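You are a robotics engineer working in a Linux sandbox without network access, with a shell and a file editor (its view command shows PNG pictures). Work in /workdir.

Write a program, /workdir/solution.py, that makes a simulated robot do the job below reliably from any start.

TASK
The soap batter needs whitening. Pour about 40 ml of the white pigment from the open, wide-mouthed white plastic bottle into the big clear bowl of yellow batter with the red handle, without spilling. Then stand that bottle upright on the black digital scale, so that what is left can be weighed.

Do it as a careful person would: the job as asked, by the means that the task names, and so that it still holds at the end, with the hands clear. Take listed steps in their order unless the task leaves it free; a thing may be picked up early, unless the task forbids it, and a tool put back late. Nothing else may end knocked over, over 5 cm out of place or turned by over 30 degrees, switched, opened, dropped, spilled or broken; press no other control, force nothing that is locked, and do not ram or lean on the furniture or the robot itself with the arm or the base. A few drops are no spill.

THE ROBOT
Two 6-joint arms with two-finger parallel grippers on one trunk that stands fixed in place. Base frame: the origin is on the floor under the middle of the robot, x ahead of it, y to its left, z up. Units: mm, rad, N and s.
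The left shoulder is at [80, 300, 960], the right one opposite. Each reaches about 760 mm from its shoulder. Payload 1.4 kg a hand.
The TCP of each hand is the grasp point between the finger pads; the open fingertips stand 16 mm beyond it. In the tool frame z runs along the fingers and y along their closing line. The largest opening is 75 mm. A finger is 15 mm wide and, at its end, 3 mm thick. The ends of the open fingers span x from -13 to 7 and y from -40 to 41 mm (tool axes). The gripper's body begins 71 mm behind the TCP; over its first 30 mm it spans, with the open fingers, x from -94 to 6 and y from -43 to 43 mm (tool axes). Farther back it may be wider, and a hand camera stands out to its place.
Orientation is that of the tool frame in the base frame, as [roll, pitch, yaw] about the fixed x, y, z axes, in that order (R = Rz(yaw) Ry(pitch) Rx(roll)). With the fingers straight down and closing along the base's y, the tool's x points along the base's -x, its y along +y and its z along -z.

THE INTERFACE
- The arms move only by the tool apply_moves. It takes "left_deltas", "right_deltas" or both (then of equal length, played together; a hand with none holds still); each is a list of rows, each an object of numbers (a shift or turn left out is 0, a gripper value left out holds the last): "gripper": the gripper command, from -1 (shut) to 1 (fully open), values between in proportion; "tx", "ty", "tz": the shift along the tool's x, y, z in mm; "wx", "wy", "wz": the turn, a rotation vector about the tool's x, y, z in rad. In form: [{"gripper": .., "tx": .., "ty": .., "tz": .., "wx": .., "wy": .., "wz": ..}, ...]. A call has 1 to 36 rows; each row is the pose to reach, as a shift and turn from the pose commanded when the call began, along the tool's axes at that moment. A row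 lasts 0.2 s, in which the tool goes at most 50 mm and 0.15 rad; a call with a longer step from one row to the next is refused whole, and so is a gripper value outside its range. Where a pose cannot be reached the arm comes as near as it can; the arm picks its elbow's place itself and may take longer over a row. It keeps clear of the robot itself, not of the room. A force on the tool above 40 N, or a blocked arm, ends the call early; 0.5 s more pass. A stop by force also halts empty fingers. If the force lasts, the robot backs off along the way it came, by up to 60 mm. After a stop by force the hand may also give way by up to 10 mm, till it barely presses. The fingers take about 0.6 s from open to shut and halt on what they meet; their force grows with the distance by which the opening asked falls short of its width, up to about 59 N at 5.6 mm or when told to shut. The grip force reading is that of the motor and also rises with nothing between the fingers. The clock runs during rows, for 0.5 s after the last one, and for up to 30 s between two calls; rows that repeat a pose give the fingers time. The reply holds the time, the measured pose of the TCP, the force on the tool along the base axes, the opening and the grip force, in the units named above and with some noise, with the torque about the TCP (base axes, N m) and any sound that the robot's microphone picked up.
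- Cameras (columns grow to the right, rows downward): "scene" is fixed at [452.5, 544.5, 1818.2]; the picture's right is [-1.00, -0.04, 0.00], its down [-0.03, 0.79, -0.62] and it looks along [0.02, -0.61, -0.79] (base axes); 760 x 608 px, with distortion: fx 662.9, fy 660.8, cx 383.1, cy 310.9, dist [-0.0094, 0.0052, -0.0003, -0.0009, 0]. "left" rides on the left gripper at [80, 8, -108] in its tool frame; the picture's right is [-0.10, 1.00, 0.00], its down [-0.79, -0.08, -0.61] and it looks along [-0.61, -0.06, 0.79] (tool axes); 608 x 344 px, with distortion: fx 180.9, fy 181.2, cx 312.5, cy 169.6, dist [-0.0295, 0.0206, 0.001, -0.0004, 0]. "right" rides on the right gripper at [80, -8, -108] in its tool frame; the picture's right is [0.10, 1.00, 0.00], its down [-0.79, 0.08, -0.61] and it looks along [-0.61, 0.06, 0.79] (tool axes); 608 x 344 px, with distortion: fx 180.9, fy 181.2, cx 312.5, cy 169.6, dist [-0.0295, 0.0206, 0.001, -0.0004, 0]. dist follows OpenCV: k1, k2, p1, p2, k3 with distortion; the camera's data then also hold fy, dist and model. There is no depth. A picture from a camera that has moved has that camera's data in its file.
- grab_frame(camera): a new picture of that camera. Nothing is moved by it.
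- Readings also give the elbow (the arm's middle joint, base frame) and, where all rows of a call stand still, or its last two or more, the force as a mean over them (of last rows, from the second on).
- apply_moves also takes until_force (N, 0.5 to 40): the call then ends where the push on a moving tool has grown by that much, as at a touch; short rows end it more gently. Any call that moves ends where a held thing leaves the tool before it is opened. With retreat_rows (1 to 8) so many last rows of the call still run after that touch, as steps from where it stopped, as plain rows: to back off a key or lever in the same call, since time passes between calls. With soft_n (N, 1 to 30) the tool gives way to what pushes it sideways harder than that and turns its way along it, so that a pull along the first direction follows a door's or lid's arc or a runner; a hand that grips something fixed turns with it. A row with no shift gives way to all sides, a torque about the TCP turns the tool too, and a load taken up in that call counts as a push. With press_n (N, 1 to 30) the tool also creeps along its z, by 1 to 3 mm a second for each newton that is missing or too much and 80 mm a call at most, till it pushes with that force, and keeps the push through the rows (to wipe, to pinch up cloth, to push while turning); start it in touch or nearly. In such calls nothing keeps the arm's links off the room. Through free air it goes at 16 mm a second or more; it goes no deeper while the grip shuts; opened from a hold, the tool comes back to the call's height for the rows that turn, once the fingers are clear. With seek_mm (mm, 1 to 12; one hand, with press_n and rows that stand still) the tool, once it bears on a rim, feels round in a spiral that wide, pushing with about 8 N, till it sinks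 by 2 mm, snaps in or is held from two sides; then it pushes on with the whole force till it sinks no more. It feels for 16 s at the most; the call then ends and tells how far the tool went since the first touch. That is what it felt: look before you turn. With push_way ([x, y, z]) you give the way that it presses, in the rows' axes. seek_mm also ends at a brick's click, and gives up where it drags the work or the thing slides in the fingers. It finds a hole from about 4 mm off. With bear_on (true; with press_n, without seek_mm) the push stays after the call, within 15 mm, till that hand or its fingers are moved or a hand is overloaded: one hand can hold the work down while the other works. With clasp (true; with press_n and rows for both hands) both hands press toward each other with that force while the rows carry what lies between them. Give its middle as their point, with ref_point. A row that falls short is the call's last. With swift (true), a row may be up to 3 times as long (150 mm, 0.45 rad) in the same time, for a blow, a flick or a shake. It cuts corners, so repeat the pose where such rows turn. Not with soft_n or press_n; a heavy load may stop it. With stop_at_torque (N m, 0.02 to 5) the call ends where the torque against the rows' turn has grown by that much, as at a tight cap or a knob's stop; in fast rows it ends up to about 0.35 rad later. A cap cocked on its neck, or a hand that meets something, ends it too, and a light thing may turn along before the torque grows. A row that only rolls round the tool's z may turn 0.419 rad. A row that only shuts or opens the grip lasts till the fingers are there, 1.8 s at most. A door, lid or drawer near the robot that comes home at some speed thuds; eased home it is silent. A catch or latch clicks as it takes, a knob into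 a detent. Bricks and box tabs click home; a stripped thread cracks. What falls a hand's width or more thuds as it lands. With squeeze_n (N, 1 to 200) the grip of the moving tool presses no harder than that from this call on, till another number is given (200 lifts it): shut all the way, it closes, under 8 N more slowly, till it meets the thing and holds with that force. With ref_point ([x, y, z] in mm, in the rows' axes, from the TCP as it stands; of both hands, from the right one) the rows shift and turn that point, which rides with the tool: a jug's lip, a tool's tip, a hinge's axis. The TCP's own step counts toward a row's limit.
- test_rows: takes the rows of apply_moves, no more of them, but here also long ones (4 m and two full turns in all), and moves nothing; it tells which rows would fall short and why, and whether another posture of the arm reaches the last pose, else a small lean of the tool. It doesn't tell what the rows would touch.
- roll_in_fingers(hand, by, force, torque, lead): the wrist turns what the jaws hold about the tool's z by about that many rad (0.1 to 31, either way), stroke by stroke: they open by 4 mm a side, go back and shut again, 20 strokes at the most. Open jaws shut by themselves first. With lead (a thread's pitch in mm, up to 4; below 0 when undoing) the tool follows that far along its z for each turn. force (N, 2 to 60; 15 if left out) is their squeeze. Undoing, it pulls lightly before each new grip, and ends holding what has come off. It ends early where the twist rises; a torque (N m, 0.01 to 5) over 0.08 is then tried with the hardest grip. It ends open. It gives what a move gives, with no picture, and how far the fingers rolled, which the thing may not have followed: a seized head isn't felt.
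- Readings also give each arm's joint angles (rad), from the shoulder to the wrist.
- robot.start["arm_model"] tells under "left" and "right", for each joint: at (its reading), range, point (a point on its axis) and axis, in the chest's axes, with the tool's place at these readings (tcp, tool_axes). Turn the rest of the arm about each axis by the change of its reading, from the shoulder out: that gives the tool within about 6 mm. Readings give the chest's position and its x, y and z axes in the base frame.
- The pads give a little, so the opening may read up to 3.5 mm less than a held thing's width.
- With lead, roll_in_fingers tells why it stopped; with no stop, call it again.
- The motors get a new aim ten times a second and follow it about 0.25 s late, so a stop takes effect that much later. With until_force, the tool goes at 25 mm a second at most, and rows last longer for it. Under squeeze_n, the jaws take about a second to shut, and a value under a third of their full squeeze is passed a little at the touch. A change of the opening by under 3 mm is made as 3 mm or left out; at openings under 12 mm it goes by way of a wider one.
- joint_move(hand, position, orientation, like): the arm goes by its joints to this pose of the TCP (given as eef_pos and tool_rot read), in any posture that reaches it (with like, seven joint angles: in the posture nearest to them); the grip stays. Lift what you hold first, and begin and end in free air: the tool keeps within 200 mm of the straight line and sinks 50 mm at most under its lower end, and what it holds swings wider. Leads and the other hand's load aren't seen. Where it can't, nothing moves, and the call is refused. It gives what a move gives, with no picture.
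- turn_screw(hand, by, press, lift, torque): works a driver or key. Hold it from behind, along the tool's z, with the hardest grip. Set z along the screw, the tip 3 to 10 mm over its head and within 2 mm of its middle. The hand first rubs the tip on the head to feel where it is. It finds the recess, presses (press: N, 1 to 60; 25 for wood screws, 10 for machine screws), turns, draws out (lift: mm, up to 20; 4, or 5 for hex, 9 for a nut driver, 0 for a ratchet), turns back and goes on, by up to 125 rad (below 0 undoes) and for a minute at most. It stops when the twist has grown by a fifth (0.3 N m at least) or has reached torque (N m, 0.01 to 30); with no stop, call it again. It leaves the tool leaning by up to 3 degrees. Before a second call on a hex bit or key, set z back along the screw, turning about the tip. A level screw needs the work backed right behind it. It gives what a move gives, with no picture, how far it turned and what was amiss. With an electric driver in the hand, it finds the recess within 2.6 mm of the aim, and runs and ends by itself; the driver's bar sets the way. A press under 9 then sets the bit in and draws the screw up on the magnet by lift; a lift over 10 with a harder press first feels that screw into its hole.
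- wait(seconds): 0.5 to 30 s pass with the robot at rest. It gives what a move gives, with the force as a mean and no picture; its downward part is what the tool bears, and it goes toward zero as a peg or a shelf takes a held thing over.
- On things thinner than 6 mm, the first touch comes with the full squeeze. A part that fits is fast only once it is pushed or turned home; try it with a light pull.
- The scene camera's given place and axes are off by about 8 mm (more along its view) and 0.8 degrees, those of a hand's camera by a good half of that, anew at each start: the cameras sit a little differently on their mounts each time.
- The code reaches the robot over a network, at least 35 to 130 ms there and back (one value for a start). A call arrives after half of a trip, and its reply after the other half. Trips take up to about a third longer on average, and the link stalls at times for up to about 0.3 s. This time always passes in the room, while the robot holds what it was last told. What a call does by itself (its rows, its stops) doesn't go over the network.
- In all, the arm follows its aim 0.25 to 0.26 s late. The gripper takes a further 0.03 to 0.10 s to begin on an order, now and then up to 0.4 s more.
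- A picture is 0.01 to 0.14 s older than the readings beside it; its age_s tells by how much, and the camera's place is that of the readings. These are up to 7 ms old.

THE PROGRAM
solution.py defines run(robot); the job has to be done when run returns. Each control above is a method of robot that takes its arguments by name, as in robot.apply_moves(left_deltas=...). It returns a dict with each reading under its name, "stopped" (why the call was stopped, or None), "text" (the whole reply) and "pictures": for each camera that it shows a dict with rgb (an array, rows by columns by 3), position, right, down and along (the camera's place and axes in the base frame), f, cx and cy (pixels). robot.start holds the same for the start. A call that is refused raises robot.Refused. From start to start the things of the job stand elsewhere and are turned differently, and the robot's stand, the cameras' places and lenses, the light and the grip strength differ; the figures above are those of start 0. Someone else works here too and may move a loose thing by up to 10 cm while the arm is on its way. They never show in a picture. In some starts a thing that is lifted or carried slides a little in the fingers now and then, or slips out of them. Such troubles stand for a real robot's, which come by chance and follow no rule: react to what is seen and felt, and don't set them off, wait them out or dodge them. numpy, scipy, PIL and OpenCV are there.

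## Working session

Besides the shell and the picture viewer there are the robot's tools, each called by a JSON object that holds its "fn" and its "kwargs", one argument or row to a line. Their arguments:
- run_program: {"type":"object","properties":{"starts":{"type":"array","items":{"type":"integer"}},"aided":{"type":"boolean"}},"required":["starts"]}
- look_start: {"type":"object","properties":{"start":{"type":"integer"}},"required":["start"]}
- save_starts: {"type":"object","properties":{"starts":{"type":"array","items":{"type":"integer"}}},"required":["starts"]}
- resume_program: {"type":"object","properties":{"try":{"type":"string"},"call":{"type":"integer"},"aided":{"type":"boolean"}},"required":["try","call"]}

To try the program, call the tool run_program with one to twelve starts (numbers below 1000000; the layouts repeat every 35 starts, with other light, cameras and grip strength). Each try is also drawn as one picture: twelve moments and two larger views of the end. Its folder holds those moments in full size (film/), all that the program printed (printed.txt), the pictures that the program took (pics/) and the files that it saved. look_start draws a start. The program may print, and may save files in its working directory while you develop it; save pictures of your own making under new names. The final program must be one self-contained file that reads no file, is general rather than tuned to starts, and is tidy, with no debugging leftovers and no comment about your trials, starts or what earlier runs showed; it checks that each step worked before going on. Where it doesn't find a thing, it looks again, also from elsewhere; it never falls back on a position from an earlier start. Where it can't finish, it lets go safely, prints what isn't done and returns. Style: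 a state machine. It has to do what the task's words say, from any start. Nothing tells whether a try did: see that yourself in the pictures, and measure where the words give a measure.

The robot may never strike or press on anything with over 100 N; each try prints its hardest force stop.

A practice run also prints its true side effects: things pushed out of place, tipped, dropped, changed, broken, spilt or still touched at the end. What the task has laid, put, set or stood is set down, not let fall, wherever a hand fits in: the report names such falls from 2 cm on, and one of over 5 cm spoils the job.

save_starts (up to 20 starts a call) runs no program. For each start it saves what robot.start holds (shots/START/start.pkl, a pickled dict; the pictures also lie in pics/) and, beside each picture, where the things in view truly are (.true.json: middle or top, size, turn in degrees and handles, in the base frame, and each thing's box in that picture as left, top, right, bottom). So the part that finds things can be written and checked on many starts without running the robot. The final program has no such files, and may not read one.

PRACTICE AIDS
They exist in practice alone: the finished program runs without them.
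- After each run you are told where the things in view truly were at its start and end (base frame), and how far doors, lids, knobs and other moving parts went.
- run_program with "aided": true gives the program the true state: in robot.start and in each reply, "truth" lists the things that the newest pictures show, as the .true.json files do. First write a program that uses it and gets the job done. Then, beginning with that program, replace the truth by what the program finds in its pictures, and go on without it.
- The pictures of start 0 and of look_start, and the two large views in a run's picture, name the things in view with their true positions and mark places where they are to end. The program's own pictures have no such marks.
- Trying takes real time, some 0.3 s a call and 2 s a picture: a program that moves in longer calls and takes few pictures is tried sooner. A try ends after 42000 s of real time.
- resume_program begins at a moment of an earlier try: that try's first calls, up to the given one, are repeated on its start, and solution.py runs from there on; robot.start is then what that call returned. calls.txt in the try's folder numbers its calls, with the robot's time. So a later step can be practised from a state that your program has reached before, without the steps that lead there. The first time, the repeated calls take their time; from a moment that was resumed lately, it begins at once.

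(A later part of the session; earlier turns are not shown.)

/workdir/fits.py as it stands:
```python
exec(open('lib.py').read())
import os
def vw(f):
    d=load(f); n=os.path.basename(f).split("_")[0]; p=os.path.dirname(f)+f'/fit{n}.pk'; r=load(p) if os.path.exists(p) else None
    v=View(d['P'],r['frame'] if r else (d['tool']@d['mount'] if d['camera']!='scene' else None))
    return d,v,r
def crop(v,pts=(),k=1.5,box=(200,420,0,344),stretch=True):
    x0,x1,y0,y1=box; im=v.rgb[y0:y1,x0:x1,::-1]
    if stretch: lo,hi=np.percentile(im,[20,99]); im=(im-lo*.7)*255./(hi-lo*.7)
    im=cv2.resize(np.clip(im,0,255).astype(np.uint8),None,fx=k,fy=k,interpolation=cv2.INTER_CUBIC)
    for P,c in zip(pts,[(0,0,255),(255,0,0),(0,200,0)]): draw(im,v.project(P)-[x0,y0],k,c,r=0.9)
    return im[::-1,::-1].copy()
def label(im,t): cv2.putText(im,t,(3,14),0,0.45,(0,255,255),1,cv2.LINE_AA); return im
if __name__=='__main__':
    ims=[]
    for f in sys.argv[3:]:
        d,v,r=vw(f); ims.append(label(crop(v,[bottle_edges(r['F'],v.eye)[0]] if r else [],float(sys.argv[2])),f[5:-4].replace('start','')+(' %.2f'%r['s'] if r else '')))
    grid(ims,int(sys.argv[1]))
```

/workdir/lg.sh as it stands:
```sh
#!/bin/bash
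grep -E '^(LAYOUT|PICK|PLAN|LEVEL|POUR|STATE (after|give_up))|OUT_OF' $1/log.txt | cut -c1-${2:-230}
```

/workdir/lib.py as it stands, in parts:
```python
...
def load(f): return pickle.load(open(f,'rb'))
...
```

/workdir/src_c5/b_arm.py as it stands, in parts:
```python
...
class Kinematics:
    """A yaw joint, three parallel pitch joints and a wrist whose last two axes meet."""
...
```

{"fn": "run_program", "kwargs": {
  "starts": [0,1,4,6,8,11,13,14],
  "aided": true
}}

```text
start 0: the program ran to its end; ended at 357 s after 136 calls; force stops 0; side effects: none; picture: runs/024_start0/film.png
truly, at the start (base frame, mm): titanium dioxide bottle middle [618.0, 43.0, 975.0], turned 89.0 degrees; batter bowl middle [556.0, -149.0, 965.0], turned -174.0 degrees; digital scale pan top [618.0, 180.0, 918.0], turned -90.0 degrees; digital scale tare button middle [514.0, 125.0, 919.0], slid to -0.0 (shut 0.0, open 2.0); digital scale middle [600.0, 180.0, 909.0], turned -90.0 degrees; nozzle cap middle [600.0, -450.0, 926.0], turned -90.0 degrees
truly, at the end (base frame, mm): titanium dioxide bottle middle [642.0, 57.0, 975.0], turned 98.0 degrees; batter bowl middle [537.0, -179.0, 965.0], turned -158.0 degrees; digital scale pan top [618.0, 180.0, 918.0], turned -90.0 degrees
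truly, parts that move: digital scale tare button slides from 0 (shut) to 2 (open) mm: -0 at the start, -0 to -0 on the way, -0 at the end
MODE 0 hide_bottle
Trouble: the fingers do not line up with the bottle.
Trouble: the right hand was stopped: something held it back.
Trouble: the right hand was stopped: stopped in row 9 (right hand): the held thing left the tool; the commanded pose is now the measured one.
Trouble: the bottle does not stand where it should.
Trouble: the bottle does not stand where it should.
Trouble: the bottle does not stand where it should.
Trouble: the bottle does not stand where it should.
Trouble: the bottle does not stand where it should.
Trouble: the bottle seems to have been moved.
Trouble: the bottle seems to have been moved.
Trouble: the bottle seems to have been moved.
Trouble: the bottle seems to have been moved.
Giving up: too much has gone wrong.
About 0 ml of pigment have been poured.
Not done: pouring 40 ml.
Not done: standing the bottle on the scale.

start 1: the program ran to its end; ended at 247 s after 117 calls; force stops 0; side effects: none; picture: runs/024_start1/film.png
truly, at the start (base frame, mm): titanium dioxide bottle middle [550.0, -10.0, 975.0], turned -90.0 degrees; batter bowl middle [535.0, -229.0, 965.0], turned 158.0 degrees; digital scale pan top [568.0, 130.0, 918.0], turned -90.0 degrees; digital scale tare button middle [464.0, 75.0, 919.0], slid to -0.0 (shut 0.0, open 2.0); digital scale middle [550.0, 130.0, 909.0], turned -90.0 degrees; nozzle cap middle [550.0, -500.0, 926.0], turned -90.0 degrees
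truly, at the end (base frame, mm): titanium dioxide bottle middle [569.0, 110.0, 993.0], turned -64.0 degrees; batter bowl middle [535.0, -229.0, 965.0], turned 158.0 degrees; digital scale pan top [568.0, 130.0, 918.0], turned -90.0 degrees; digital scale tare button middle [464.0, 75.0, 919.0], slid to -0.0 (shut 0.0, open 2.0); digital scale middle [550.0, 130.0, 909.0], turned -90.0 degrees
truly, parts that move: digital scale tare button slides from 0 (shut) to 2 (open) mm: -0 at the start, -0 to -0 on the way, -0 at the end
MODE 1 bottle@decide
shifted [ 70.  -21.3   0. ]
Trouble: the bottle seems to have been moved.
About 47 ml of pigment have been poured.
The bottle stands on the scale.

start 4: the program ran to its end; ended at 198 s after 107 calls; force stops 0; side effects: none; picture: runs/024_start4/film.png
truly, at the start (base frame, mm): titanium dioxide bottle middle [550.0, -60.0, 975.0], turned -90.0 degrees; batter bowl middle [602.0, -313.0, 965.0], turned 108.0 degrees; digital scale pan top [568.0, 80.0, 918.0], turned -90.0 degrees; digital scale tare button middle [464.0, 25.0, 919.0], slid to -0.0 (shut 0.0, open 2.0); nozzle cap middle [550.0, -550.0, 926.0], turned -90.0 degrees; digital scale middle [550.0, 80.0, 909.0], turned -90.0 degrees
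truly, at the end (base frame, mm): titanium dioxide bottle middle [572.0, 74.0, 993.0], turned -71.0 degrees; batter bowl middle [602.0, -313.0, 965.0], turned 108.0 degrees; digital scale pan top [568.0, 80.0, 918.0], turned -90.0 degrees; digital scale tare button middle [464.0, 25.0, 919.0], slid to -0.0 (shut 0.0, open 2.0); digital scale middle [550.0, 80.0, 909.0], turned -90.0 degrees
truly, parts that move: digital scale tare button slides from 0 (shut) to 2 (open) mm: -0 at the start, -0 to -0 on the way, -0 at the end
MODE 4 bottle@aim
shifted [-96.6  -7.7   0. ]
Trouble: the bottle seems to have been moved.
About 38 ml of pigment have been poured.
The bottle stands on the scale.

start 6: the program ran to its end; ended at 241 s after 146 calls; force stops 0; side effects: none; picture: runs/024_start6/film.png
truly, at the start (base frame, mm): titanium dioxide bottle middle [600.0, 140.0, 975.0], turned -90.0 degrees; batter bowl middle [627.0, -112.0, 965.0], turned 166.0 degrees; digital scale pan top [618.0, 280.0, 918.0], turned -90.0 degrees; digital scale middle [600.0, 280.0, 909.0], turned -90.0 degrees; nozzle cap middle [600.0, -350.0, 926.0], turned -90.0 degrees
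truly, at the end (base frame, mm): titanium dioxide bottle middle [627.0, 273.0, 993.0], turned -62.0 degrees; batter bowl middle [627.0, -112.0, 965.0], turned 166.0 degrees; digital scale pan top [618.0, 280.0, 918.0], turned -90.0 degrees; digital scale tare button middle [514.0, 225.0, 919.0], slid to -0.0 (shut 0.0, open 2.0); digital scale middle [600.0, 280.0, 909.0], turned -90.0 degrees
truly, parts that move: digital scale tare button slides from 0 (shut) to 2 (open) mm: -0 at the start, -0 to -0 on the way, -0 at the end
MODE 6 bowl@measure
shifted [-41.6  61.9   0. ]
Trouble: the bowl seems to have been moved.
About 38 ml of pigment have been poured.
The bottle stands on the scale.

start 8: the program ran to its end; ended at 145 s after 81 calls; force stops 0; side effects: none; picture: runs/024_start8/film.png
truly, at the start (base frame, mm): titanium dioxide bottle middle [550.0, -60.0, 975.0], turned -90.0 degrees; batter bowl middle [616.0, -313.0, 965.0], turned -179.0 degrees; digital scale pan top [568.0, 80.0, 918.0], turned -90.0 degrees; digital scale tare button middle [464.0, 25.0, 919.0], slid to -0.0 (shut 0.0, open 2.0); nozzle cap middle [550.0, -550.0, 926.0], turned -90.0 degrees; digital scale middle [550.0, 80.0, 909.0], turned -90.0 degrees
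truly, at the end (base frame, mm): titanium dioxide bottle middle [575.0, 74.0, 993.0], turned -80.0 degrees; batter bowl middle [616.0, -313.0, 965.0], turned -179.0 degrees; digital scale pan top [568.0, 80.0, 918.0], turned -90.0 degrees; digital scale tare button middle [464.0, 25.0, 919.0], slid to -0.0 (shut 0.0, open 2.0); digital scale middle [550.0, 80.0, 909.0], turned -90.0 degrees
truly, parts that move: digital scale tare button slides from 0 (shut) to 2 (open) mm: -0 at the start, -0 to -0 on the way, -0 at the end
MODE 8 scale@straighten
shifted [62.9 -4.   0. ]
Trouble: the scale seems to have been moved.
About 44 ml of pigment have been poured.
The bottle stands on the scale.

start 11: the program ran to its end; ended at 90 s after 42 calls; force stops 0; side effects: none; picture: runs/024_start11/film.png
truly, at the start (base frame, mm): titanium dioxide bottle middle [550.0, -60.0, 975.0], turned -90.0 degrees; batter bowl middle [552.0, -313.0, 965.0], turned -173.0 degrees; digital scale pan top [568.0, 80.0, 918.0], turned -90.0 degrees; digital scale tare button middle [464.0, 25.0, 919.0], slid to -0.0 (shut 0.0, open 2.0); nozzle cap middle [550.0, -550.0, 926.0], turned -90.0 degrees; digital scale middle [550.0, 80.0, 909.0], turned -90.0 degrees
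truly, at the end (base frame, mm): titanium dioxide bottle middle [553.0, -61.0, 975.0], turned -87.0 degrees; batter bowl middle [552.0, -313.0, 965.0], turned -173.0 degrees; digital scale pan top [568.0, 80.0, 918.0], turned -90.0 degrees; nozzle cap middle [550.0, -550.0, 926.0], turned -90.0 degrees
truly, parts that move: digital scale tare button slides from 0 (shut) to 2 (open) mm: -0 at the start, -0 to -0 on the way, -0 at the end
MODE 11 hide_bowl
Giving up: no hand can take the bottle to the bowl.
About 0 ml of pigment have been poured.
Not done: pouring 40 ml.
Not done: standing the bottle on the scale.

start 13: the program ran to its end; ended at 163 s after 83 calls; force stops 0; side effects: none; picture: runs/024_start13/film.png
truly, at the start (base frame, mm): titanium dioxide bottle middle [441.0, -8.0, 975.0], turned -2.0 degrees; batter bowl middle [605.0, -242.0, 965.0], turned 76.0 degrees; digital scale pan top [568.0, 130.0, 918.0], turned -90.0 degrees; digital scale tare button middle [464.0, 75.0, 919.0], slid to -0.0 (shut 0.0, open 2.0); digital scale middle [550.0, 130.0, 909.0], turned -90.0 degrees; nozzle cap middle [550.0, -500.0, 926.0], turned -90.0 degrees
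truly, at the end (base frame, mm): titanium dioxide bottle middle [572.0, 131.0, 993.0], turned 1.0 degrees; batter bowl middle [605.0, -242.0, 965.0], turned 76.0 degrees; digital scale pan top [568.0, 130.0, 918.0], turned -90.0 degrees; digital scale tare button middle [464.0, 75.0, 919.0], slid to -0.0 (shut 0.0, open 2.0); digital scale middle [550.0, 130.0, 909.0], turned -90.0 degrees
truly, parts that move: digital scale tare button slides from 0 (shut) to 2 (open) mm: -0 at the start, -0 to -0 on the way, -0 at the end
MODE 13 bowl@decide
shifted [ 57.9 -72.2   0. ]
Trouble: the bowl seems to have been moved.
About 40 ml of pigment have been poured.
The bottle stands on the scale.

start 14: the program ran to its end; ended at 152 s after 52 calls; force stops 0; side effects: white bottle was dropped, not set down; something was spilt; picture: runs/024_start14/film.png
truly, at the start (base frame, mm): titanium dioxide bottle middle [600.0, -60.0, 975.0], turned -90.0 degrees; batter bowl middle [681.0, -291.0, 965.0], turned 107.0 degrees; digital scale pan top [618.0, 80.0, 918.0], turned -90.0 degrees; digital scale tare button middle [514.0, 25.0, 919.0], slid to -0.0 (shut 0.0, open 2.0); digital scale middle [600.0, 80.0, 909.0], turned -90.0 degrees; nozzle cap middle [600.0, -550.0, 926.0], turned -90.0 degrees
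truly, at the end (base frame, mm): titanium dioxide bottle middle [545.0, -145.0, 975.0], turned -162.0 degrees; batter bowl middle [680.0, -293.0, 965.0], turned 109.0 degrees; digital scale pan top [618.0, 80.0, 918.0], turned -90.0 degrees
truly, parts that move: digital scale tare button slides from 0 (shut) to 2 (open) mm: -0 at the start, -0 to -0 on the way, -0 at the end
MODE 14 hide_scale
Trouble: the bottle does not stand where it should.
Trouble: the right hand was stopped: stopped in row 8 (right hand): the held thing left the tool; the commanded pose is now the measured one.
Trouble: the right hand was stopped: stopped in row 16 (right hand): the held thing left the tool; the commanded pose is now the measured one.
Giving up: the bottle could not be found.
About 0 ml of pigment have been poured.
Not done: pouring 40 ml.
Not done: standing the bottle on the scale.
```

```bash
cd /workdir; for s in 0 11 14; do echo == $s; ./lg.sh runs/024_start$s 170 | head -12; ls runs/024_start$s | grep -E "search" ; done; python3 scn.py 2 1 $(ls runs/024_start0/*search.pkl | head -2) $(ls runs/024_start11/*search.pkl | head -2) $(ls runs/024_start14/*search.pkl | head -2)
```

```text
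== 0
LAYOUT bowl [ 544. -184. 1030.] 185 s1.64 scale [596. 152. 918.] 0 s2.36 bottle [648.  70. 900.] 0 s1.23
PICK right pitch 22 h 75 offset [29.2 22.8 -4. ] skew [-3.2  0.5  0. ]
STATE after t=66 the fingers do not line up with the bottle
STATE after t=76 the right hand was stopped: something held it back
LAYOUT bowl [ 528. -216. 1030.] 205 s1.56 scale [596. 152. 918.] 0 s2.65 bottle [655.  64. 900.] 0 s1.13
PICK right pitch 22 h 75 offset [39.9 22.8  4.7] skew [-3.6  2.4  0.1]
STATE after t=125 the right hand was stopped: stopped in row 9 (right hand): the held thing left the tool; the commanded pose is now the measured one
LAYOUT bowl [ 528. -216. 1030.] 205 s1.86 scale [596. 152. 918.] 0 s2.87 bottle [639.  28. 900.] 0 s1.35
STATE after t=144 the bottle does not stand where it should
LAYOUT bowl [ 524. -208. 1030.] 200 s1.86 scale [596. 152. 918.] 0 s2.88 bottle [639.  28. 900.] 0 s1.23
STATE after t=163 the bottle does not stand where it should
LAYOUT bowl [ 528. -216. 1030.] 205 s1.86 scale [596. 152. 918.] 0 s2.87 bottle [639.  28. 900.] 0 s1.02
003_r_search.pkl
017_r_search.pkl
043_r_search.pkl
047_r_search.pkl
051_r_search.pkl
055_r_search.pkl
== 11
LAYOUT bowl [ 856. -540. 1030.] 160 s0.63 scale [560.  64. 918.] 0 s2.79 bottle [561. -79. 900.] 0 s1.34
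PICK right pitch 22 h 75 offset [ 14.  -24.8  -1.5] skew [-0.9  2.   0. ]
STATE give_up t=47 no hand can take the bottle to the bowl
PLAN pitch 25 tcp [ 2.9 -0.2 76.7] Stand(place=array([561., -79., 900.]), yaw=np.float64(0.45907157676100263), cost=np.float64(inf))
== 14
LAYOUT bowl [ 688. -284. 1030.] 105 s1.33 scale [616. 116. 918.] 5 s1.00 bottle [ 666. -577.  900.] 0 s0.70
STATE after t=35 the bottle does not stand where it should
LAYOUT bowl [ 688. -284. 1030.] 105 s1.63 scale [608. 120. 918.] 5 s0.75 bottle [629. -32. 900.] 0 s1.46
PICK right pitch 22 h 75 offset [34.5 17.9 -8.4] skew [-2.9  4.9  0. ]
STATE after t=88 the right hand was stopped: stopped in row 8 (right hand): the held thing left the tool; the commanded pose is now the measured one
STATE after t=92 the right hand was stopped: stopped in row 16 (right hand): the held thing left the tool; the commanded pose is now the measured one
STATE give_up t=150 the bottle could not be found
003_r_search.pkl
008_r_search.pkl
018_r_search.pkl
019_r_search.pkl
020_l_search.pkl
021_l_search.pkl
runs/024_start0/003_r_search.pkl bowl [ 584. -124. 1030.] 1.25 scale [628. 224. 918.] 1.71 bottle [648.  70. 900.] 1.23
runs/024_start0/017_r_search.pkl bowl [ 564. -168. 1030.] 1.22 scale [632. 172. 918.] 1.37 bottle [650.  59. 900.] 1.19
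runs/024_start14/003_r_search.pkl bowl [ 776. -300. 1030.] 1.13 scale [616. 116. 918.] 1.00 bottle [629. -32. 900.] 1.35
runs/024_start14/008_r_search.pkl bowl [ 764. -296. 1030.] 1.12 scale [616. 116. 918.] 1.47 bottle [627. -31. 900.] 1.47ls: cannot access 'runs/024_start11/*search.pkl': No such file or directory
```

View /workdir/pics/m.png

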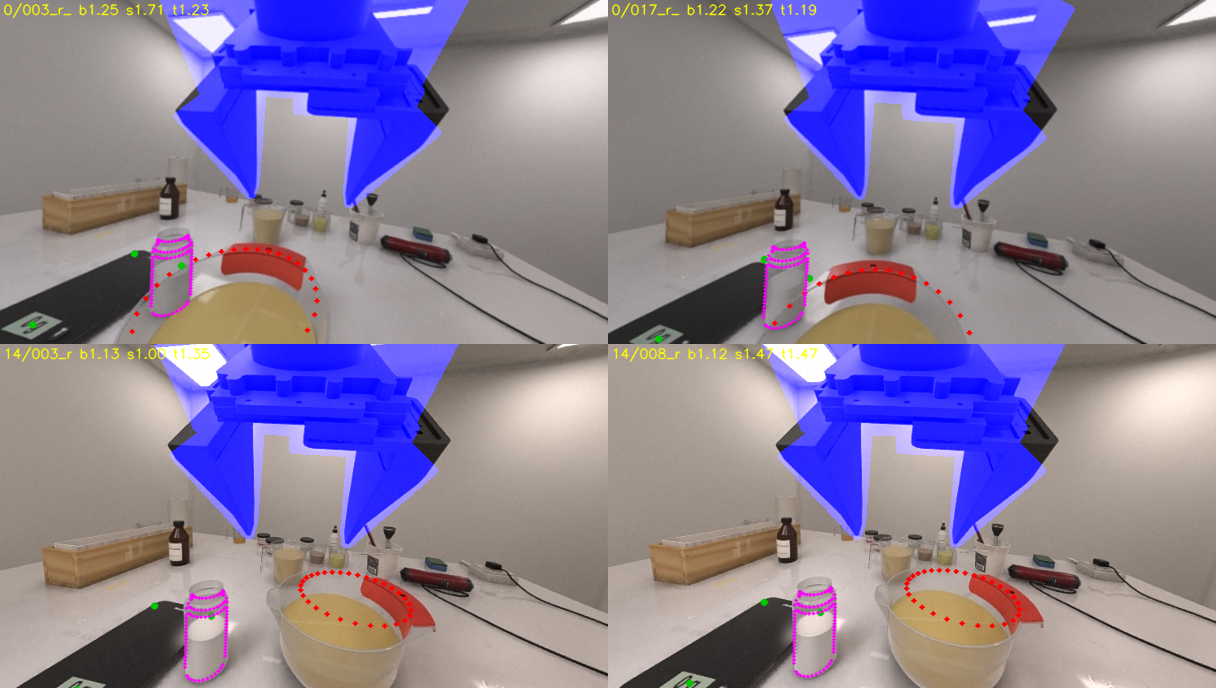

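```bash
cd /workdir && sed -n 1,48p runs/024_start0/log.txt | cut -c1-190; echo; grep -n -A22 "STATE grasp" runs/024_start14/log.txt | cut -c1-230
```

```text
STATE survey t=0
survey 27 t=9.0 [ 175.1 -615.  1133.8] dp [ 0.9 -1.2 -2. ] dR [ 0.1 -0.   0.2] dq [ 0 -2 -6  7  3  2] F [ 2.7 -2.   2.2] op 74.9  
survey 27 t=15.0 [ 175.6  616.1 1134.5] dp [ 1.3  1.9 -1.4] dR [-0.3  0.2 -0.4] dq [  2 -12   9  -3  -1  -5] F [1.7 2.5 5. ] op 74.9  
STATE search t=15
search 21 t=22.8 [ 480.1 -227.8 1210.4] dp [-0.7 -2.1  2.5] dR [ 0.2 -0.4 -0.4] dq [ 5 10 -8  7  1 -3] F [-0.6  0.   0.9] op 74.9  
search 21 t=30.7 [ 176.6 -615.1 1132.8] dp [ 2.4 -1.3 -3. ] dR [0.2 0.1 0.4] dq [-6 -4 -8  9 -1  1] F [ 2.5 -3.6  3.7] op 74.9  
STATE decide t=31
LAYOUT bowl [ 544. -184. 1030.] 185 s1.64 scale [596. 152. 918.] 0 s2.36 bottle [648.  70. 900.] 0 s1.23
STATE aim t=31
aim 27 t=37.4 [ 450.4  -35.5 1126.6] dp [-0.6 -0.6  1.6] dR [ 0.2 -0.2 -0. ] dq [  0  11 -14   8   0   0] F [-3.9 -3.1 -5.9] op 74.9  
   fit 5 aim.sight_bottle 0.61 [-31.5  -0.5  10.4] [ 2.6 -1.9 -0. ]
PICK right pitch 22 h 75 offset [29.2 22.8 -4. ] skew [-3.2  0.5  0. ]
STATE approach t=37
approach 14 t=43.4 [ 561.6   37.5 1037.7] dp [ 7.3  5.1 21.5] dR [ 2.3 -3.3  0. ] dq [ 0  4 22 45  0  3] F [4.6 2.8 3.5] op 74.9  
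   fit 7 approach.sight_bottle 0.65 [-2.  -1.   5.3] [ 0.4  1.3 -0. ]
approach 5 t=46.9 [ 591.7   54.2 1022.3] dp [-1.3  6.2 22.9] dR [ 1.7 -3.1  0.4] dq [-12  28  -2  36  -7   6] F [-6.3 -3.4  0.9] op 74.9  
   fit 8 approach.sight_bottle 0.64 [ 0.5 -1.2 -0.1] [ 0.  -0.6 -0. ]
approach 3 t=48.5 [ 619.1   64.2 1018.1] dp [-0.5  5.6 30.4] dR [ 1.5 -3.9  0.6] dq [-10  36   2  36  -5  16] F [-4.1 -1.   3.3] op 74.9  
approach 2 t=49.5 [ 621.5   64.8 1017. ] dp [ 1.9  6.2 29.3] dR [ 2.  -3.7  0.3] dq [-16  55  15  64  -9  20] F [-3.9  0.3  6. ] op 74.9  
approach 2 t=50.5 [ 622.6   64.7 1015.6] dp [ 3.   6.1 27.9] dR [ 1.9 -3.8  0.3] dq [-22  71  28  95 -13  28] F [-4.2  0.6  8.1] op 74.9  
   fit 9 approach.sight_bottle 0.57 [-1.5  0.  -2.7] [-0.2  0.3  0. ]
approach 1 t=51.7 [ 624.8   65.4 1018.1] dp [ 5.2  6.8 30.4] dR [ 2.6 -4.4  0.3] dq [-20  69  27 113 -10  25] F [-9.3 -2.5  7.6] op 74.9  
approach 2 t=52.7 [ 625.2   65.4 1017.6] dp [ 5.6  6.8 29.9] dR [ 2.5 -4.4  0.3] dq [-24  77  41 114 -12  31] F [-5.6  0.7 11.3] op 74.9  
approach 2 t=53.6 [ 626.    65.3 1017.9] dp [ 6.4  6.7 30.2] dR [ 2.6 -4.7  0.3] dq [-27  77  52 124 -13  39] F [-5.1  0.7 11.2] op 74.9  
   fit 10 approach.sight_bottle 0.53 [ 0.9  0.1 -0.2] [ 0.1 -0.2 -0. ]
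approach 1 t=54.9 [ 625.3   65.1 1018.2] dp [ 5.6  6.4 30.5] dR [ 2.4 -4.5  0.3] dq [-28  79  54 116 -14  40] F [-5.5  1.3 10.2] op 74.9  
approach 2 t=56.0 [ 627.1   65.1 1019.4] dp [ 7.4  6.4 31.7] dR [ 3.2 -5.3  0.1] dq [-29  79  54 147 -16  43] F [-2.7  2.8 11.9] op 74.9  
approach 2 t=57.0 [ 627.1   64.9 1019.6] dp [ 7.4  6.2 31.9] dR [ 3.4 -5.5  0.1] dq [-31  80  53 154 -18  48] F [-5.7  1.3 11.6] op 74.9  
   fit 11 approach.sight_bottle 0.53 [-0.3 -0.2 -0.1] [ 0.  -0.4  0. ]
approach 1 t=58.3 [ 627.2   65.5 1020.4] dp [ 7.5  6.9 32.6] dR [ 3.6 -5.6  0.1] dq [-32  79  53 159 -17  46] F [-7.3  0.2  9.9] op 74.9  
approach 2 t=59.2 [ 627.2   65.5 1020.4] dp [ 7.5  6.9 32.6] dR [ 3.6 -5.5  0.2] dq [-33  79  54 155 -16  48] F [-7.   0.7 10.1] op 74.9  
approach 2 t=60.2 [ 627.3   65.3 1020.4] dp [ 7.6  6.7 32.6] dR [ 3.7 -5.6  0.3] dq [-34  80  53 158 -13  51] F [-5.6  1.1 11. ] op 74.9  
   fit 12 approach.sight_bottle 0.52 [-0.5 -0.1 -0.4] [-0.1 -0.   0. ]
approach 1 t=61.4 [ 627.8   65.5 1020.8] dp [ 8.1  6.9 33.1] dR [ 3.8 -5.5  0.3] dq [-33  78  58 155 -11  48] F [-4.   2.5 10.1] op 74.9  
approach 2 t=62.4 [ 627.8   65.4 1020.9] dp [ 8.1  6.8 33.2] dR [ 3.8 -5.4  0.2] dq [-34  78  62 153  -8  48] F [-3.1  4.3 12.2] op 74.5  
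approach 2 t=63.4 [ 627.9   65.2 1021. ] dp [ 8.2  6.6 33.3] dR [ 3.9 -5.5  0.3] dq [-34  79  62 158  -3  48] F [-2.7  4.4 12.5] op 74.5  
   fit 13 approach.sight_bottle 0.50 [-0.2 -0.5 -0.2] [-0.1  0.3 -0. ]
approach 1 t=64.6 [ 627.6   65.6 1021. ] dp [ 8.   7.  33.3] dR [ 4.1 -5.8  0.3] dq [-34  81  55 168  -4  46] F [-3.9  2.8 11.7] op 74.5  
approach 2 t=65.6 [ 627.7   65.5 1021.2] dp [ 8.1  6.9 33.5] dR [ 4.1 -5.8  0.3] dq [-35  81  51 167   0  45] F [-5.1  2.1 11.3] op 74.5  
approach 2 t=66.5 [ 627.6   65.4 1021.1] dp [ 8.   6.8 33.4] dR [ 4.1 -5.6  0.3] dq [-34  81  50 161   5  44] F [-6.   2.  11.4] op 74.5  
   fit 14 approach.sight_bottle 0.52 [ 0.  -0.3  0.2] [ 0.1 -0.3 -0. ]
STATE after t=66 the fingers do not line up with the bottle
STATE recover t=66
recover 5 t=68.7 [ 627.8   65.8 1021. ] dp [ 8.1  6.8 33.4] dR [ 4.1 -5.6  0.3] dq [-34  80  51 161   6  44] F [-6.1  2.2 10.2] op 74.5  
recover 11 t=71.5 [ 570.5   36.9 1022.5] dp [16.3  4.5  6.3] dR [ 3.8 -2.8  0.8] dq [-10  28  56 163  44  33] F [6. 5. 6.] op 74.9  
recover 20 t=76.0 [ 569.7 -348.  1081.1] dp [ -5.6 -13.  -61.9] dR [ 3.   9.6 -3.6] dq [0 0 0 0 0 0] F [2.8 0.7 1.6] op 74.9  
STATE after t=76 the right hand was stopped: something held it back
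STATE recover t=76

36:STATE grasp t=79
37-grasp 9 t=82.3 [630.2 -30.6 976.5] dp [0.3 1.  1.5] dR [ 0.3 -0.3 -0. ] dq [ -2  11 -11   9   2  -4] F [-5.6 -2.3 -0.1] op 75.0  
38-grasp 5 t=84.1 [630.3 -30.7 976.8] dp [0.4 0.9 1.8] dR [ 0.3 -0.4 -0. ] dq [ -2  11 -12  12   2  -3] F [-3.4 -1.3  0.1] op 64.5  
39-STATE lift t=84
40-lift 5 t=85.7 [631.  -31.4 979.1] dp [1.1 0.2 4.1] dR [ 0.3 -0.7 -0.1] dq [  0 -19 -16 -58  -2  -1] F [ 3.5  1.9 -2.4] op 64.5  
41-lift 16 t=88.2 [ 629.7  -31.2 1050.8] dp [ -0.2   0.4 -90.6] dR [ 0.3 -0.8  0.1] dq [0 0 0 0 0 0] F [-1.5 -0.4 -0.3] op 48.5 stopped in row 8 (right hand): the held thing left the tool; the commanded pose is now the measured on
42-STATE after t=88 the right hand was stopped: stopped in row 8 (right hand): the held thing left the tool; the commanded pose is now the measured one
43-STATE recover t=88
44-recover 24 t=92.3 [ 611.6 -251.  1182.6] dp [ 81.5 142.1  42.6] dR [-1.1 -6.2 18.1] dq [0 0 0 0 0 0] F [-0.2  0.3  0.5] op 0.0 stopped in row 16 (right hand): the held thing left the tool; the commanded pose is now the measured
45-STATE after t=92 the right hand was stopped: stopped in row 16 (right hand): the held thing left the tool; the commanded pose is now the measured one
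46-STATE recover t=92
47-recover 5 t=94.3 [ 611.6 -251.3 1182.6] dp [ 0.  -0.3  0. ] dR [ 0. -0.  0.] dq [1 0 0 0 1 0] F [0.9 0.1 0.5] op 75.0  
48-recover 23 t=99.5 [ 213.8 -614.4 1143.9] dp [ 1.9 -1.8 -2.7] dR [0.2 0.3 0.1] dq [-5 -7 -2  4 -4  0] F [ 0.3  0.6 -1.1] op 75.0  
49-STATE survey t=100
50-STATE search t=100
51-search 22 t=107.2 [ 496.6 -206.1 1215.1] dp [ 0.7 -0.6 -2.2] dR [ 0.   0.3 -0. ] dq [  3   2 -12   5   3   1] F [-1.4 -1.3 -3.7] op 75.0  
52-search 22 t=113.3 [ 212.5 -614.5 1144.2] dp [ 0.6 -1.9 -2.4] dR [0.4 0.4 0.2] dq [ -2 -11   6  -3  -3   4] F [ 2.5 -3.1  3.7] op 75.0  
53-search 27 t=119.2 [ 428.6  -44.5 1220.4] dp [ 0.8 -2.1  2.6] dR [ 0.3 -0.3 -0.2] dq [ 6 -4 18 -7  3  1] F [-2.7 -2.4 -7.1] op 75.0  
54-search 27 t=126.4 [ 212.3 -614.2 1144.4] dp [ 0.4 -1.6 -2.2] dR [0.4 0.2 0.1] dq [ 0 -9  4 -2 -1  2] F [ 1.7 -3.7  3.9] op 75.0  
55-search 21 t=131.2 [ 481.5  229.  1204.8] dp [ 0.7  3.2 -3.1] dR [-0.1  0.6  0. ] dq [-11  -2  -7  -2 -10  -4] F [ 4.7 -0.4  4.5] op 75.0  
56-search 21 t=137.1 [ 175.4  616.3 1132.1] dp [ 1.2  2.4 -3.7] dR [-0.3  0.6 -0.2] dq [  5 -11  -2   4   7  -2] F [1.8 2.5 3.2] op 75.0  
57-search 26 t=142.9 [ 409.8   58.3 1205.6] dp [-0.3  3.4 -2.3] dR [-0.1  0.5  0.1] dq [-10  23 -47  17 -10  -1] F [ 0.1  1.4 -1.9] op 75.0  
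58-search 26 t=149.9 [ 176.5  615.7 1133.1] dp [ 2.3  1.8 -2.7] dR [-0.4  0.5  0. ] dq [  8 -13   5  -1   9   5] F [3.  3.9 5.5] op 75.0  
```

```bash
cd /workdir && cat > t_dev.py <<'EOF'
import glob,re,collections,numpy as np
D=collections.defaultdict(list); OP=[]
for f in glob.glob('runs/02[2-9]_*/log.txt')+glob.glob('runs/03*/log.txt'):
    if '024_start0' in f: continue
    for l in open(f):
        m=re.match(r'(\S+) \d+ t=\S+ \[.*?\] dp \[(.*?)\] dR \[(.*?)\].* op (\S+) (.*)',l)
        if m and 'stopped' not in m[5]:
            D[m[1]].append((np.linalg.norm(np.array(m[2].split(),float)),np.linalg.norm(np.array(m[3].split(),float)),f))
            if float(m[4])<72: OP.append(float(m[4]))
for k,v in sorted(D.items()):
    a=np.array([x[:2] for x in v]); print(k,len(v),'dp',np.percentile(a[:,0],[50,95,100]).round(1),'dR',np.percentile(a[:,1],[50,95,100]).round(1),max(v)[2])
print(np.percentile(OP,[0,1,50,99,100]))
EOF
python3 t_dev.py; python3 - <<'EOF'
exec(open('/workdir/lib.py').read())
S=load('/workdir/shots/0/start.pkl'); a=Kinematics(S['arm_model']['right'],np.array(S['chest position'])); print(a.limits, a.lengths, a.base, a.tool)
EOF
```

```text
aim 68 dp [3.  5.2 7.2] dR [0.3 0.7 1.4] runs/024_start14/log.txt
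approach 142 dp [3.3 7.1 9.4] dR [0.4 0.9 1.2] runs/022_start41/log.txt
carry 23 dp [ 6.5 11.9 13.1] dR [1.2 1.5 1.7] runs/023_start3/log.txt
grasp 68 dp [1.7 4.3 6.4] dR [0.3 0.8 1.4] runs/023_start7/log.txt
lift 56 dp [ 3.4 13.2 14.1] dR [0.4 1.  1.1] runs/024_start6/log.txt
measure.tilt_to 314 dp [ 4.4  8.7 10.6] dR [0.8 1.4 1.9] runs/022_start35/log.txt
pour.tilt_to 94 dp [3.6 8.5 9.8] dR [0.7 1.2 1.5] runs/023_start5/log.txt
recover 43 dp [3.1 4.8 6.5] dR [0.2 0.7 1.3] runs/024_start14/log.txt
recover.tilt_to 1 dp [7.8 7.8 7.8] dR [1.4 1.4 1.4] runs/024_start6/log.txt
release 112 dp [2.5 8.1 9.5] dR [0.3 0.9 1.4] runs/023_start2/log.txt
search 20 dp [2.6 4.5 4.6] dR [0.5 0.6 0.7] runs/024_start14/log.txt
set_down 336 dp [ 7.6 17.8 26.4] dR [0.8 2.3 3.8] runs/023_start35/log.txt
straighten.tilt_to 22 dp [ 5.3  7.4 10. ] dR [0.7 0.9 1. ] runs/023_start3/log.txt
survey 6 dp [3.3 3.9 3.9] dR [0.4 0.8 0.9] runs/024_start11/log.txt
survey.views 108 dp [2.6 4.2 4.9] dR [0.2 0.5 0.7] runs/022_start2/log.txt
tilt_to 1 dp [9. 9. 9.] dR [1.3 1.3 1.3] runs/024_start6/log.txt
x_display 20 dp [3.5 6.2 6.3] dR [0.5 1.1 1.1] runs/023_start10/log.txt
[62.4 62.4 63.2 64.5 64.6]
[[-2.8   2.8 ]
 [-1.54  2.06]
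 [ 0.03  3.05]
 [-1.54  1.54]
 [-1.54  1.54]
 [-2.06  2.06]] [264.02 252.25  74.01] [  60.  -299.9  959.9] [ 44.01   0.06 166.27]
```

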